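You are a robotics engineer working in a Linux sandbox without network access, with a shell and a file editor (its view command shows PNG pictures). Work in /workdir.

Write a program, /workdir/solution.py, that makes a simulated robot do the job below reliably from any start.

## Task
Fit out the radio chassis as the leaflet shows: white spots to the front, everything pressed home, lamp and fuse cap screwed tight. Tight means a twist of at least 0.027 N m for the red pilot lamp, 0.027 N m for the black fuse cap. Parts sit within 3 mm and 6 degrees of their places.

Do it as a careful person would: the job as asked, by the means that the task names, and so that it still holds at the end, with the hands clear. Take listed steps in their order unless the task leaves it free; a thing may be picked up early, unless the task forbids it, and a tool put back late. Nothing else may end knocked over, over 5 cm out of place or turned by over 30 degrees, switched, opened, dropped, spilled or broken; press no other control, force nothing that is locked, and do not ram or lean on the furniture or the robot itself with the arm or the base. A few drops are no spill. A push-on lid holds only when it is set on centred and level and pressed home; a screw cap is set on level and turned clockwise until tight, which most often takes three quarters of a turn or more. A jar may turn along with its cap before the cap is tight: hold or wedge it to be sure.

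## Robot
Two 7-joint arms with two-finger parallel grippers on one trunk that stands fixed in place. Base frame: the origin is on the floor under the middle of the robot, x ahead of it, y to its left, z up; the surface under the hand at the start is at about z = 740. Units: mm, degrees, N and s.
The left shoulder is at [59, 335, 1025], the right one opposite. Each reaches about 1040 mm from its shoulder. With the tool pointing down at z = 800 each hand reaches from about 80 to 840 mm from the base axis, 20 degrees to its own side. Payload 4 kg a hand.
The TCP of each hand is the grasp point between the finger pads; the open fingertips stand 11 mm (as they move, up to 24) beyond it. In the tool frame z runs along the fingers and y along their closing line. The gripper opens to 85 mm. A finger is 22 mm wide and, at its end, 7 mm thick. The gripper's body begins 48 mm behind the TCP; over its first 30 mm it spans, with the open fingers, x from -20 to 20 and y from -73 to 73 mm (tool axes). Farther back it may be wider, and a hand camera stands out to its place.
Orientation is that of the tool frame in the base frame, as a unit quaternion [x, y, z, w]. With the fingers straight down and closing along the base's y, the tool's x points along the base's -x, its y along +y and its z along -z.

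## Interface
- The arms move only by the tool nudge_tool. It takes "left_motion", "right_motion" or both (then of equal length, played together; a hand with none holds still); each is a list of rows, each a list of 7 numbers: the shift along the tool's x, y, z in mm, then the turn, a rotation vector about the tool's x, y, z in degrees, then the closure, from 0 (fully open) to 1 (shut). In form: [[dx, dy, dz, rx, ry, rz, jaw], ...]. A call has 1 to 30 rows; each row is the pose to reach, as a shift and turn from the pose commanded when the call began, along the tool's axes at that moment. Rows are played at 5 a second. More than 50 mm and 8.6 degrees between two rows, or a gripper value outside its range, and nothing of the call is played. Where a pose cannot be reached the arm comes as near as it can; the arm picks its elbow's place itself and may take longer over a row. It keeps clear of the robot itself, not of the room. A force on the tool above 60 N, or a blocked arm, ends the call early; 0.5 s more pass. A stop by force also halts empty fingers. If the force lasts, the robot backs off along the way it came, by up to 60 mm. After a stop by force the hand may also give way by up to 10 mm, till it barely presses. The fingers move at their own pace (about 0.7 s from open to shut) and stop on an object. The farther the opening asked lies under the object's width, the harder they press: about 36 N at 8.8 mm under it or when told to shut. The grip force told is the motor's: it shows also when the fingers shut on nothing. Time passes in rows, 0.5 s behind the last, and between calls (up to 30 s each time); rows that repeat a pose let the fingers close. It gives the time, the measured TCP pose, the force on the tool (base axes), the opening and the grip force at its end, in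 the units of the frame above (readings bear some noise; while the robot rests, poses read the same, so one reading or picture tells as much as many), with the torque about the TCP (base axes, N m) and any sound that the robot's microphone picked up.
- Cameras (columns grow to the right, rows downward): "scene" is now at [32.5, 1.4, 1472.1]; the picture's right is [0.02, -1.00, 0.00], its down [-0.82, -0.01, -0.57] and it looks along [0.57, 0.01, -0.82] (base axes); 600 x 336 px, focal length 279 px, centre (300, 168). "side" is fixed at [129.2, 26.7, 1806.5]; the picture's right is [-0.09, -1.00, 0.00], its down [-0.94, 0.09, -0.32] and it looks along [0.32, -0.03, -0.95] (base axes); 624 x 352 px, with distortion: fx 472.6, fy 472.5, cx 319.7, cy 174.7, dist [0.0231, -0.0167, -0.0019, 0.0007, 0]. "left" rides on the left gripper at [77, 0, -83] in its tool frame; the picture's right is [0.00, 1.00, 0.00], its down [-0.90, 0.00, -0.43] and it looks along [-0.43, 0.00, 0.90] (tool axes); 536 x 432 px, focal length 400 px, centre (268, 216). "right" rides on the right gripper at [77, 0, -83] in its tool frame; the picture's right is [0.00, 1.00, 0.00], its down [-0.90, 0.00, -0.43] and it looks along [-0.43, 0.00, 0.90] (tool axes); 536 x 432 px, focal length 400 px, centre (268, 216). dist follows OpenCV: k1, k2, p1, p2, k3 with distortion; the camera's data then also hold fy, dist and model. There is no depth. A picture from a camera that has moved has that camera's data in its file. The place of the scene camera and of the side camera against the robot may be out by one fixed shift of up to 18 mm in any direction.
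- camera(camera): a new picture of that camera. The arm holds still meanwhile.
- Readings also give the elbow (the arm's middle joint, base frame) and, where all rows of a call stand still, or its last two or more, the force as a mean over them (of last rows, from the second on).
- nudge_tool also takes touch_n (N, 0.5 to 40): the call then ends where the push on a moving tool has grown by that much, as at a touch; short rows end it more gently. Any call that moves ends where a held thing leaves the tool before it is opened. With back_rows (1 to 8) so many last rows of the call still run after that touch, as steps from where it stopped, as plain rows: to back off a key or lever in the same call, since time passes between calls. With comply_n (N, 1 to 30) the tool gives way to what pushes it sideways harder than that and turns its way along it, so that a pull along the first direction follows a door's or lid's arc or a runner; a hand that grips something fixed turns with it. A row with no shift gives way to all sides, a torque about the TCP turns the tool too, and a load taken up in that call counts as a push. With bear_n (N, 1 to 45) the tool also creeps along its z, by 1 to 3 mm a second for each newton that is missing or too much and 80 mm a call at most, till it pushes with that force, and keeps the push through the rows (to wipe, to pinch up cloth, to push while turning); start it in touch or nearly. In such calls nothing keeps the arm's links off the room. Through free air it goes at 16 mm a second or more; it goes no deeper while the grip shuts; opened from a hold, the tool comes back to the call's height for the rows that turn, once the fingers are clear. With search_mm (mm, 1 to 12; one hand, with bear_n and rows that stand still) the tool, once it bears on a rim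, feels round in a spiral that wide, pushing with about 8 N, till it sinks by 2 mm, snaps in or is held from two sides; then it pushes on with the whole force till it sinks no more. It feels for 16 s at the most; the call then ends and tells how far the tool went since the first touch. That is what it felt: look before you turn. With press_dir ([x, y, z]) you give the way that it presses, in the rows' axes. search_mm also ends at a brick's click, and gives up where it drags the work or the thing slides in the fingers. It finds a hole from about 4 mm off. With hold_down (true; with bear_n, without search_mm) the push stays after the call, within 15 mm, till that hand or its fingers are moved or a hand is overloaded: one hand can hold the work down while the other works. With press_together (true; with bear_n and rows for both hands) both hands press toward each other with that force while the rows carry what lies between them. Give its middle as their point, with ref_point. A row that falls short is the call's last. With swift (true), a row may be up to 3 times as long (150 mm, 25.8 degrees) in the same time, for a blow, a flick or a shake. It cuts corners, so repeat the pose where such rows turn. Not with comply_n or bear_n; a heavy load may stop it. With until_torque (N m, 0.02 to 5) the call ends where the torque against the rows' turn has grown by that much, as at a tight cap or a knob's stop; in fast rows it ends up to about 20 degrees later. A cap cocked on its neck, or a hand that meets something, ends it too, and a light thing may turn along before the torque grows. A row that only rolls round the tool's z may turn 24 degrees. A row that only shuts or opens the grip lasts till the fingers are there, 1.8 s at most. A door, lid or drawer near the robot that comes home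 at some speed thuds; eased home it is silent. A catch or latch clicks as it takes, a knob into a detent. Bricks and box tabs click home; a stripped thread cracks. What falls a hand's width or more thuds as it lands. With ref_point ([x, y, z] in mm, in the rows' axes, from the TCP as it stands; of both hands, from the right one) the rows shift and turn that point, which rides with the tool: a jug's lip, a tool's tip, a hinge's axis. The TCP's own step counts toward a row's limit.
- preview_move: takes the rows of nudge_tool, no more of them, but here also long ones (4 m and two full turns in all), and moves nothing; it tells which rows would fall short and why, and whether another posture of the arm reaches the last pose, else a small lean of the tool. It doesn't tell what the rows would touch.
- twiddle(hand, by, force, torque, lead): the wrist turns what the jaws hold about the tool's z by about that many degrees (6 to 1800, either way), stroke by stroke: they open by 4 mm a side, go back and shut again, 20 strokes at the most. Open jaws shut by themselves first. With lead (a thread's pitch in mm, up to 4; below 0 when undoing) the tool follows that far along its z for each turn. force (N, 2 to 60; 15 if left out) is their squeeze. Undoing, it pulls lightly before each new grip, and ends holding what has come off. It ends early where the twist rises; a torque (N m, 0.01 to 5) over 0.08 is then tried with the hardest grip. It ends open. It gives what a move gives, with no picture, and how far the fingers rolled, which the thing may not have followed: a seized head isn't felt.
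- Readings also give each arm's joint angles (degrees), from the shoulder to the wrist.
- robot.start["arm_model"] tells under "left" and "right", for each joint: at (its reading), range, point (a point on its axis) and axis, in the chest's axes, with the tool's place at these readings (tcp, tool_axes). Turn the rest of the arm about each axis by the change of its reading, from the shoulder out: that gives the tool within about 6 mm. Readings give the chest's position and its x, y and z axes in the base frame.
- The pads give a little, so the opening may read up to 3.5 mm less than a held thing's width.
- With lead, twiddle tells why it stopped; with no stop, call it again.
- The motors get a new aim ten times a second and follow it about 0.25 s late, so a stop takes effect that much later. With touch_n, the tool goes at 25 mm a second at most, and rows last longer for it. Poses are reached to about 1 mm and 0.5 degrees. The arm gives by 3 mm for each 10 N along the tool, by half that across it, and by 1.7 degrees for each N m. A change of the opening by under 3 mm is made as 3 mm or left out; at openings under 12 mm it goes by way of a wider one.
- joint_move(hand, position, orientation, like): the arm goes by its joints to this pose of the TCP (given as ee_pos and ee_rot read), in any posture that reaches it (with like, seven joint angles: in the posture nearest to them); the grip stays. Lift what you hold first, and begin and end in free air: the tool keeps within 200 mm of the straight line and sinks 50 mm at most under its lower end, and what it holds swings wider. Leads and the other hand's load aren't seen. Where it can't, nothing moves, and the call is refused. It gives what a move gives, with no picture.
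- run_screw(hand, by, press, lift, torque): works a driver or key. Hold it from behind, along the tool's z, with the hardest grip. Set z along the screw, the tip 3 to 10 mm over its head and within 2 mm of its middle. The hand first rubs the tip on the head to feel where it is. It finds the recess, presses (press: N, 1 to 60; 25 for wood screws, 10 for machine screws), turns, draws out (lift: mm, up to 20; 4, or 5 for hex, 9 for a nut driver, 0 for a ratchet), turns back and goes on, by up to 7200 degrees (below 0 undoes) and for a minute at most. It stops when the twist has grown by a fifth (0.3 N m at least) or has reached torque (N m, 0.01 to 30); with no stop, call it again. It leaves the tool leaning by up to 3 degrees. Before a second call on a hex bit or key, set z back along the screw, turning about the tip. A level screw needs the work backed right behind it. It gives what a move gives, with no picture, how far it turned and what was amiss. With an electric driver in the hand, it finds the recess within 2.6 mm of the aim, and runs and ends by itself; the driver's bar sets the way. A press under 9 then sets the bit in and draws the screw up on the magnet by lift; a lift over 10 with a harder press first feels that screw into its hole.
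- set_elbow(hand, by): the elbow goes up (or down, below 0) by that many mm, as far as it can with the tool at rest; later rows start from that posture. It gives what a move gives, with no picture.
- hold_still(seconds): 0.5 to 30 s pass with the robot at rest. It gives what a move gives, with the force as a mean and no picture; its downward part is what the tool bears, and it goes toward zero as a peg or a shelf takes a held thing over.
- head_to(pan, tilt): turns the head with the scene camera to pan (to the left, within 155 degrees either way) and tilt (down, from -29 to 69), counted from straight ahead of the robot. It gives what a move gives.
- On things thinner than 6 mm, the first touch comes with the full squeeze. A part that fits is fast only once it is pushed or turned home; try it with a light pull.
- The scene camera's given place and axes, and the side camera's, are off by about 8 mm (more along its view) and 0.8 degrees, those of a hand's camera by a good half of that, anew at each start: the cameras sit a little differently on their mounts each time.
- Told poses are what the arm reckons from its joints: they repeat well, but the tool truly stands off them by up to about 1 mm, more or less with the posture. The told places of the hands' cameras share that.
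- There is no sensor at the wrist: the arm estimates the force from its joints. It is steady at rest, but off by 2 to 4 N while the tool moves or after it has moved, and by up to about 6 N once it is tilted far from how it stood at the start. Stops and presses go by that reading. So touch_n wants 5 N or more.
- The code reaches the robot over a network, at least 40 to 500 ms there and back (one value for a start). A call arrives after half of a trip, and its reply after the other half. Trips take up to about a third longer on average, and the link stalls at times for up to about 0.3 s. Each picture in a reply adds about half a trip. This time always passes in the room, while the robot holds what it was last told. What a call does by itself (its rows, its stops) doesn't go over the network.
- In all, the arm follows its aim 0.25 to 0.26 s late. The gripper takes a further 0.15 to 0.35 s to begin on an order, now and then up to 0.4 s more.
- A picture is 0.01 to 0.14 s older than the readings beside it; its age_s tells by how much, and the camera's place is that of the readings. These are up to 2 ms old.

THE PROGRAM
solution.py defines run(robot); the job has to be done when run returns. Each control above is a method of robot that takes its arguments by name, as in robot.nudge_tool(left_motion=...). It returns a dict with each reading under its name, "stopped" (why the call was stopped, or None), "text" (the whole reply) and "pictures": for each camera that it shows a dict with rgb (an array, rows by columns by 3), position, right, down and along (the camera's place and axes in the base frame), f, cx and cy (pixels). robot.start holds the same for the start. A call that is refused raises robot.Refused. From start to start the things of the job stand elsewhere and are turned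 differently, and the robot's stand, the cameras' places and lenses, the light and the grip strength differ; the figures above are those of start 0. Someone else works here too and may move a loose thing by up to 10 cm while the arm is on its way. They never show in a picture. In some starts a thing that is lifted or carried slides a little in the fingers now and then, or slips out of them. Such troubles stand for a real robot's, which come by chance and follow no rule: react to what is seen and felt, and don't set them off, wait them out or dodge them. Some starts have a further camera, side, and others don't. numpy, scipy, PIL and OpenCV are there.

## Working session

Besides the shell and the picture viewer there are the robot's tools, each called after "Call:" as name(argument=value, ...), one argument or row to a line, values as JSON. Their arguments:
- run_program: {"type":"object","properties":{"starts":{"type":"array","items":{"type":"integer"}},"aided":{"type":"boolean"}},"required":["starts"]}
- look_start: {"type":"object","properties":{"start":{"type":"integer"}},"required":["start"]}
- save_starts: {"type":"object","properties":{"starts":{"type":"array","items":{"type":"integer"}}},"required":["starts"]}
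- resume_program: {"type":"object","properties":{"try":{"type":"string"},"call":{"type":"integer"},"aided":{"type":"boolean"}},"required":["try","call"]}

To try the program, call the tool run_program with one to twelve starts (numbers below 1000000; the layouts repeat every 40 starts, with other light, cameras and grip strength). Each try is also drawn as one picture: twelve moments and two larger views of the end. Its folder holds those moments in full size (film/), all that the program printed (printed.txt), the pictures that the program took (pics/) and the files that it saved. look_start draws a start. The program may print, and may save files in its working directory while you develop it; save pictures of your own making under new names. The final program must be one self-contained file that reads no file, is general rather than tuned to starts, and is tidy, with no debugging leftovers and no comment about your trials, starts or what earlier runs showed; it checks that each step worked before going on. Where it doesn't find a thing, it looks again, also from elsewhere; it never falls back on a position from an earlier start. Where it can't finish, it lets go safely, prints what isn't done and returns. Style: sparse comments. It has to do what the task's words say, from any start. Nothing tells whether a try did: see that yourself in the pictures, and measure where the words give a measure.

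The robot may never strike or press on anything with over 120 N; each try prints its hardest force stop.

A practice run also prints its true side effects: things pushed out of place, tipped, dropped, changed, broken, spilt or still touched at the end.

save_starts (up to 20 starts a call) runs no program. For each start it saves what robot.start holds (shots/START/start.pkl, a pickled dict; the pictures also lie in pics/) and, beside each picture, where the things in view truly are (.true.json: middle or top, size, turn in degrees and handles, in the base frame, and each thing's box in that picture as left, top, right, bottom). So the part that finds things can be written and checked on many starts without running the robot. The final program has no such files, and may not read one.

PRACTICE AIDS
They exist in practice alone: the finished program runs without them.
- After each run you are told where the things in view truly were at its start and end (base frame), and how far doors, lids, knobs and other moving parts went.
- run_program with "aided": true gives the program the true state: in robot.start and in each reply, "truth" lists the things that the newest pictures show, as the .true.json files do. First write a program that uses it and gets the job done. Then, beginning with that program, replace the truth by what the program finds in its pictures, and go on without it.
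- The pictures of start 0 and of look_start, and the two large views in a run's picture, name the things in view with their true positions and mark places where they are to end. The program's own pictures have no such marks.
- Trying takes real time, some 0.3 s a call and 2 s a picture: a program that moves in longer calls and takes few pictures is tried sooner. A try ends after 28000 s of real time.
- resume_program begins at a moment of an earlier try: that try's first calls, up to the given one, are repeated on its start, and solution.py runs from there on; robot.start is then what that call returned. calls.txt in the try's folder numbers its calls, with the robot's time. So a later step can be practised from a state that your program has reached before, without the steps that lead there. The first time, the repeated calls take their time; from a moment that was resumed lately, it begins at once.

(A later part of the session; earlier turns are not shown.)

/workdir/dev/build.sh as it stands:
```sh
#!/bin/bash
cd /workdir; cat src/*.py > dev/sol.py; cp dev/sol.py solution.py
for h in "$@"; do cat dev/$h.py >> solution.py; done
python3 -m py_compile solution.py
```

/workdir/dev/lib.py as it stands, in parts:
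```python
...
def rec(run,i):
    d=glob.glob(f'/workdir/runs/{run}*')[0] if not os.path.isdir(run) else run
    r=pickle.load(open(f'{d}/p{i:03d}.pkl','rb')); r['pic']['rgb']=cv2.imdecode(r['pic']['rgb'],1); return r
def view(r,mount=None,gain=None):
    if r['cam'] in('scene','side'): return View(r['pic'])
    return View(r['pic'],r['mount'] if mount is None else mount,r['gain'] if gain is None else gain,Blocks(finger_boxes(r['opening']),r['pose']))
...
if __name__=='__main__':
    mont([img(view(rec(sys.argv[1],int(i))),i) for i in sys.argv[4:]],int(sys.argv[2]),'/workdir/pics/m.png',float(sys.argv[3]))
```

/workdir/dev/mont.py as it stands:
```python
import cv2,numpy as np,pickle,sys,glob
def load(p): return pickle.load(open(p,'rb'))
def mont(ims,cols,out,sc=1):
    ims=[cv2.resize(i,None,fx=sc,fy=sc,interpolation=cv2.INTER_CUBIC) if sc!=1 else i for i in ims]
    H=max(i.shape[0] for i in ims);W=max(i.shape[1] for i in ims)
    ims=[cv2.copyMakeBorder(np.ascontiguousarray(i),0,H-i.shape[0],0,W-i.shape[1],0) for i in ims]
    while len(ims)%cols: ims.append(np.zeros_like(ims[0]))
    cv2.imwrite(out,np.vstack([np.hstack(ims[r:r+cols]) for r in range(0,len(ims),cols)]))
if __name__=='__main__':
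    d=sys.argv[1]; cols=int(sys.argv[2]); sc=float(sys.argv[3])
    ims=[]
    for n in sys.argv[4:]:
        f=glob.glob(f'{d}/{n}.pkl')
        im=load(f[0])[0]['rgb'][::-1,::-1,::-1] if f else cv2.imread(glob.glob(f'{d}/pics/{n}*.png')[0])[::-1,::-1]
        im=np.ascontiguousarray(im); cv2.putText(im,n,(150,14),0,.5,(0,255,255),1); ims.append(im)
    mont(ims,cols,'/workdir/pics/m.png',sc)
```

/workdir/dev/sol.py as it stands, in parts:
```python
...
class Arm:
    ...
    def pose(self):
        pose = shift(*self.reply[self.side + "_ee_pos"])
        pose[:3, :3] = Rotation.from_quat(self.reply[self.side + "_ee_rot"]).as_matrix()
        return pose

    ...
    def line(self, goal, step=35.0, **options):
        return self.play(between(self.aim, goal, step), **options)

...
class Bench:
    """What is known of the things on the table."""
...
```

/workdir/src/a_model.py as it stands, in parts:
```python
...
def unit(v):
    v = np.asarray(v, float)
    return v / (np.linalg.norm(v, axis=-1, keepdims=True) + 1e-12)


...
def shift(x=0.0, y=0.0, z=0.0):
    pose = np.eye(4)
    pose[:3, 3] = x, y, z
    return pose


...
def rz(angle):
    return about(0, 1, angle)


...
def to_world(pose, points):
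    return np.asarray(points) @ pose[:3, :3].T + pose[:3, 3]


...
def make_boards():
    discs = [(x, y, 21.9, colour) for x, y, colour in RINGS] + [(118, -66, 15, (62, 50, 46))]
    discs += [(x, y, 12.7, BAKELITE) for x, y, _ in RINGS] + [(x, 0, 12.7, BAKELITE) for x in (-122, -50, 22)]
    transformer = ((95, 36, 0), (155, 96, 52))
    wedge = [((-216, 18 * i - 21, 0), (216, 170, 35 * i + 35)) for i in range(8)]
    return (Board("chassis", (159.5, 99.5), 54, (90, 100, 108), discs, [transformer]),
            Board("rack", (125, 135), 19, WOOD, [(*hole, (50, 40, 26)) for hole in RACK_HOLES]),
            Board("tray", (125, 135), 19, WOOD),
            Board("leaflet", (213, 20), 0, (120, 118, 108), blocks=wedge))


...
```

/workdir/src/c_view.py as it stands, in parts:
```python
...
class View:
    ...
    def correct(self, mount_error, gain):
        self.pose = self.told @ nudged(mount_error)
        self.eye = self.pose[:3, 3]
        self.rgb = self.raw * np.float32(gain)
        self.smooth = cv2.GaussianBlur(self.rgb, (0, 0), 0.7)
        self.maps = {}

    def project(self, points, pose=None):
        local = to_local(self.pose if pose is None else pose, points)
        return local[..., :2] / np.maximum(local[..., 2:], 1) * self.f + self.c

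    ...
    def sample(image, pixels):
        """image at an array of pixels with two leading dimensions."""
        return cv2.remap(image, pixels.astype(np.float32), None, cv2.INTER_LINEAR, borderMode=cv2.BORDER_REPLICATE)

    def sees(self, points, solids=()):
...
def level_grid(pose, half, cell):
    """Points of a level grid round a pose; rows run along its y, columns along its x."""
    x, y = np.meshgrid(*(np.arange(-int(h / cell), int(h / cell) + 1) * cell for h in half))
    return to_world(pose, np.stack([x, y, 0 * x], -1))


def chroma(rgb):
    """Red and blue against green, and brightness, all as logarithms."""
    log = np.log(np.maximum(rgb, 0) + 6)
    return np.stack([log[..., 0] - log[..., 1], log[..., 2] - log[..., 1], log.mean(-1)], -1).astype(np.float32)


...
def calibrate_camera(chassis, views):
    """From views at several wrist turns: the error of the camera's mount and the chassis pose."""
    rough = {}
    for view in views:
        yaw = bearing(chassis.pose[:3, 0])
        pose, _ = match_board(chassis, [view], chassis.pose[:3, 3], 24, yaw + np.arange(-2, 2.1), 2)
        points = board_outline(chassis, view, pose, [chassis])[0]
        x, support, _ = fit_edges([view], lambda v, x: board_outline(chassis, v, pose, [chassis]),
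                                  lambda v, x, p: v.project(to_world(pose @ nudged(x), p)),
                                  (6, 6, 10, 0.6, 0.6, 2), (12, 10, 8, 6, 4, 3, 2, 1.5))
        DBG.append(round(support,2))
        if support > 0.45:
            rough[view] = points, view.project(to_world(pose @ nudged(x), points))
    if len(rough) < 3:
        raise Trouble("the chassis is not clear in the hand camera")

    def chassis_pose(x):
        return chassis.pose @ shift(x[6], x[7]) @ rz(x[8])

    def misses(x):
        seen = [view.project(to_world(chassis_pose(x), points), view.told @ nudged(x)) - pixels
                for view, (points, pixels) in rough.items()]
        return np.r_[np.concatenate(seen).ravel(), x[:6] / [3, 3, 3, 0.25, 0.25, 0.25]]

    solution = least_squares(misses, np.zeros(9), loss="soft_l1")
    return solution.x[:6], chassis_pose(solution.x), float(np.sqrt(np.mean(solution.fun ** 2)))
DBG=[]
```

```bash
cd /workdir; python3 - <<'EOF'
p='src/c_view.py'; s=open(p).read()
s=s.replace("        DBG.append(round(support,2))\n","").replace("DBG=[]\n","").replace("x[:6] / [3, 3, 3,","x[:6] / [3, 3, 6,")
s+='''

def colour_gain(chassis, views):
    """The factors that give the chassis its known colour."""
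    grid = level_grid(chassis.pose, chassis.half - 5, 6)
    colours = [view.sample(view.raw, view.project(grid))[view.sees(grid, [chassis])] for view in views]
    return chassis.colour / np.median(np.concatenate(colours), 0)
'''
open(p,'w').write(s)
EOF
sed -i 's/54, (90, 100, 108)/54, (90, 97, 100)/' src/a_model.py; dev/build.sh; cat >> dev/lib.py <<'EOF'
NM={'black fuse cap':'fuse cap','red pilot lamp':'pilot lamp','tuning knob':'tuning knob','small radio knob':'volume knob','black crystal holder':'crystal','orange capacitor':'capacitor','green plug-in coil':'green coil','yellow plug-in coil':'yellow coil','blue plug-in coil':'blue coil','screening can':'can over the green coil','red radio valve':'red valve','gold radio valve':'gold valve','grey radio valve':'grey valve'}
def survey(run):
    o=pickle.load(open('/workdir/dev/boards.pkl','rb'))[run]; b=Bench(); V={}
    for x,p in zip(b.boards,o['boards']): x.pose=p
    for side,ids in (('left',range(1,17)),('right',range(17,26))):
        vs=[view(rec(run,i),o[side]) for i in ids]; g=colour_gain(b.chassis,vs[:6])
        for i,v in zip(ids,vs): v.correct(o[side],g); V[i]=v
    return b,V,rec(run,0)['truth']
RUNS=sorted(glob.glob('runs/01[12]_*'))
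EOF
cat > dev/t_col.py <<'EOF'
from lib import *
S={}
for run in RUNS:
    b,V,T=survey(run); P={p.name:p for p in b.parts}
    for t in T:
        if t['name'] not in NM or t['tilt']>2: continue
        p=P[NM[t['name']]]; sh=p.shape; pose=shift(*t['centre'])@rz(t['yaw'])@shift(z=-sh.height/2)
        W=to_world(pose,sh.centres); N=sh.normals@pose[:3,:3].T
        for v in V.values():
            ok=v.sees(W,[b.chassis])&((unit(v.eye-W)*N).sum(-1)>0.35)
            c=v.sample(v.smooth,v.project(W))
            for m in set(sh.materials):
                k=ok&(sh.materials==m)[:,None]; S.setdefault(m+'/'+p.name.split()[-1][:4],[]).append(c[k])
    for i,v in V.items():
        for n,g,sol in (('chassis',level_grid(b.chassis.pose,b.chassis.half-5,12),[b.chassis]),('wood',level_grid((b.rack if i<17 else b.tray).pose,b.rack.half-5,12),[b.chassis]),('table',level_grid(shift(*b.chassis.pose[:2,3],740),(150,480),16),b.boards)):
            S.setdefault(n,[]).append(v.sample(v.smooth,v.project(g))[v.sees(g,sol)])
ims=[]
for m,c in sorted(S.items()):
    c=np.concatenate(c); c=c[np.random.permutation(len(c))[:6000]]; f=chroma(c)
    print(f'{m:12s}',np.median(c,0).round(),np.percentile(f,[10,50,90],axis=0).T.ravel())
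    im=np.full((300,480,3),200,np.uint8)
    for k in range(-2,3): cv2.line(im,(100+100*k,0),(100+100*k,300),(170,170,170)); cv2.line(im,(0,100-100*k),(300,100-100*k),(170,170,170))
    for q,cc in zip(f,c):
        col=np.clip(cc[::-1],0,255)
        im[int(np.clip(100-100*q[1],0,299)),int(np.clip(100+100*q[0],0,299))]=col
        im[int(np.clip((5.6-q[2])*100,0,299)),int(np.clip(310+80*np.hypot(q[0],q[1]),0,479))]=col
    cv2.putText(im,m,(5,14),0,.5,(0,0,0)); ims.append(im)
mont(ims,4,'pics/m.png')
EOF
python3 dev/t_col.py
```

```text
black/cap    [48. 43. 37.] [ 0.07  0.11  0.18 -0.31 -0.12 -0.07  3.64  3.88  4.25]
black/crys   [46. 41. 36.] [ 0.05  0.09  0.17 -0.32 -0.1  -0.06  3.61  3.85  4.33]
black/valv   [68. 45. 31.] [ 0.08  0.2   0.72 -0.63 -0.34 -0.15  3.39  3.99  4.52]
blue/coil    [ 53.  75. 123.] [-0.43 -0.33  0.02  0.07  0.45  0.5   4.2   4.42  4.77]
brown/knob   [75. 53. 41.] [ 0.18  0.32  0.38 -0.37 -0.22 -0.12  3.76  4.11  4.51]
chassis      [89. 96. 99.] [-0.1  -0.08  0.23 -0.27  0.04  0.06  4.11  4.61  4.77]
copper/coil  [112.  62.  30.] [ 0.4   0.58  0.68 -0.87 -0.65 -0.42  3.72  4.19  4.73]
cream/knob   [203. 188. 146.] [ 0.07  0.08  0.12 -0.31 -0.24 -0.22  4.81  5.21  5.31]
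gold/valv    [125.  97.  47.] [ 0.21  0.24  0.28 -0.75 -0.65 -0.55  4.2   4.49  4.68]
green/coil   [52. 95. 59.] [-0.68 -0.56 -0.02 -0.52 -0.45 -0.29  4.05  4.28  4.61]
metal/capa   [134. 129. 120.] [ 0.    0.03  0.08 -0.1  -0.07 -0.04  4.68  4.89  5.29]
metal/coil   [171. 168. 161.] [-0.02  0.01  0.04 -0.07 -0.04 -0.    4.84  5.15  5.57]
mirror/coil  [112. 100.  77.] [ 0.03  0.12  0.14 -0.29 -0.26 -0.07  4.35  4.62  4.86]
orange/capa  [127.  68.  26.] [ 0.31  0.61  0.66 -1.   -0.8  -0.34  3.96  4.22  4.62]
red/lamp     [157.  50.  39.] [ 0.46  1.04  1.26 -0.42 -0.27 -0.12  3.81  4.31  4.73]
red/valv     [117.  43.  36.] [ 0.73  0.9   1.02 -0.27 -0.16 -0.08  3.83  4.15  4.43]
table        [66. 78. 64.] [-0.2  -0.17 -0.02 -0.21 -0.17 -0.14  3.85  4.32  4.6 ]
wood         [154. 132.  96.] [ 0.12  0.14  0.18 -0.33 -0.3  -0.26  4.49  4.87  5.08]
yellow/coil  [165. 133.  39.] [ 0.18  0.21  0.27 -1.26 -1.1  -0.59  4.25  4.64  4.8 ]
```

View /workdir/pics/m.png

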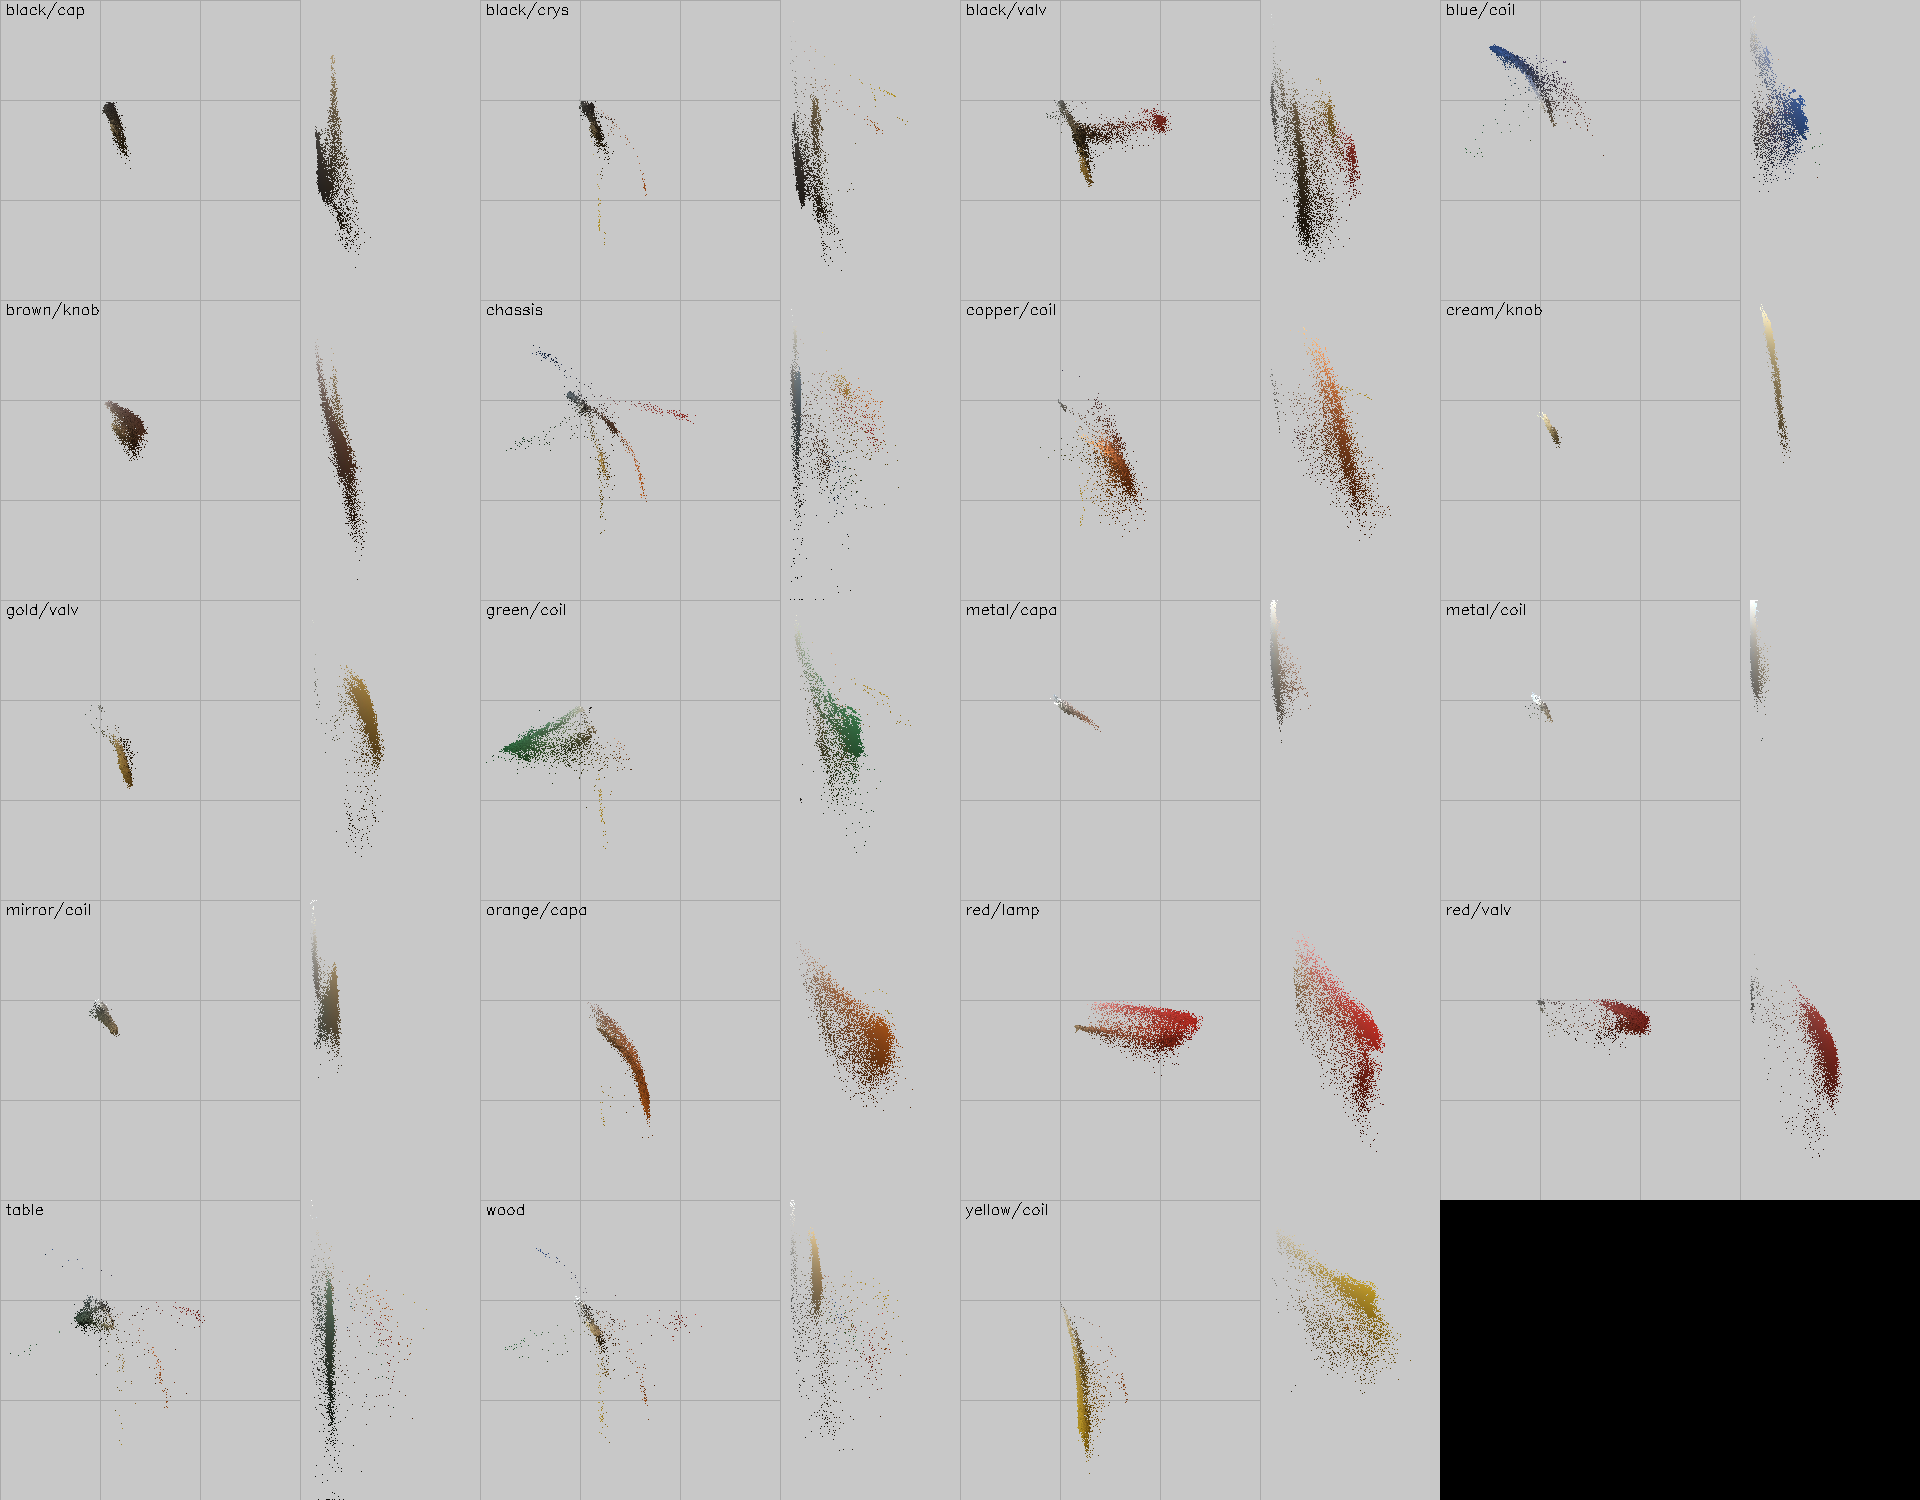

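```bash
cd /workdir; cat >> dev/lib.py <<'EOF'
def crop(v,p,half=45,out=240,label='',pts=()):
    p=np.array(p,float); u=v.project(p); k=out/2/(half*v.f/np.linalg.norm(p-v.eye))
    M=np.array([[-k,0,out/2+k*u[0]],[0,-k,out/2+k*u[1]]])
    im=np.clip(cv2.warpAffine(v.rgb[...,::-1]*1.25,M,(out,out),flags=cv2.INTER_CUBIC),0,255).astype(np.uint8)
    for P,c in pts:
        for q in v.project(P)@M[:,:2].T+M[:,2]:
            x,y=np.round(q).astype(int)
            if 0<=x<out and 0<=y<out: im[y,x]=c
    cv2.putText(im,str(label),(2,12),0,.4,(0,255,255),1); return im
def best_views(V,p,n,sol=()):
    p=np.array([p],float); c=[i for i,v in V.items() if v.sees(p+[[15,0,0],[-15,0,0],[0,15,0],[0,-15,0]]).all() and v.sees(p+[0,0,12],sol).all()]
    return sorted(c,key=lambda i:np.linalg.norm(V[i].eye-p))[:n]
EOF
cat > /tmp/a.py <<'EOF'
import sys;sys.path.insert(0,'dev')
from lib import *
ims=[]
for run,p in (('66',(335,132,756)),('76',(494,195,756)),('76',(605,166,774)),('73',(486,98,760))):
    b,V,T=survey('runs/012_start'+run)
    c=[crop(V[i],p,label=f'{run}/{i}') for i in best_views(V,p,6,[b.chassis])]; ims+=c+[c[0]*0]*(6-len(c))
mont(ims,6,'pics/m.png')
EOF
python3 /tmp/a.py; grep crystal all_truth.txt | awk '{print $6,$11}' | sort | uniq -c
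```

```text
     19 750.0] 90
      1 753.0] 99
      1 755.0] 106
      5 756.0] 108
      3 756.0] 109
      1 760.0] 91
     10 768.0] 0
```

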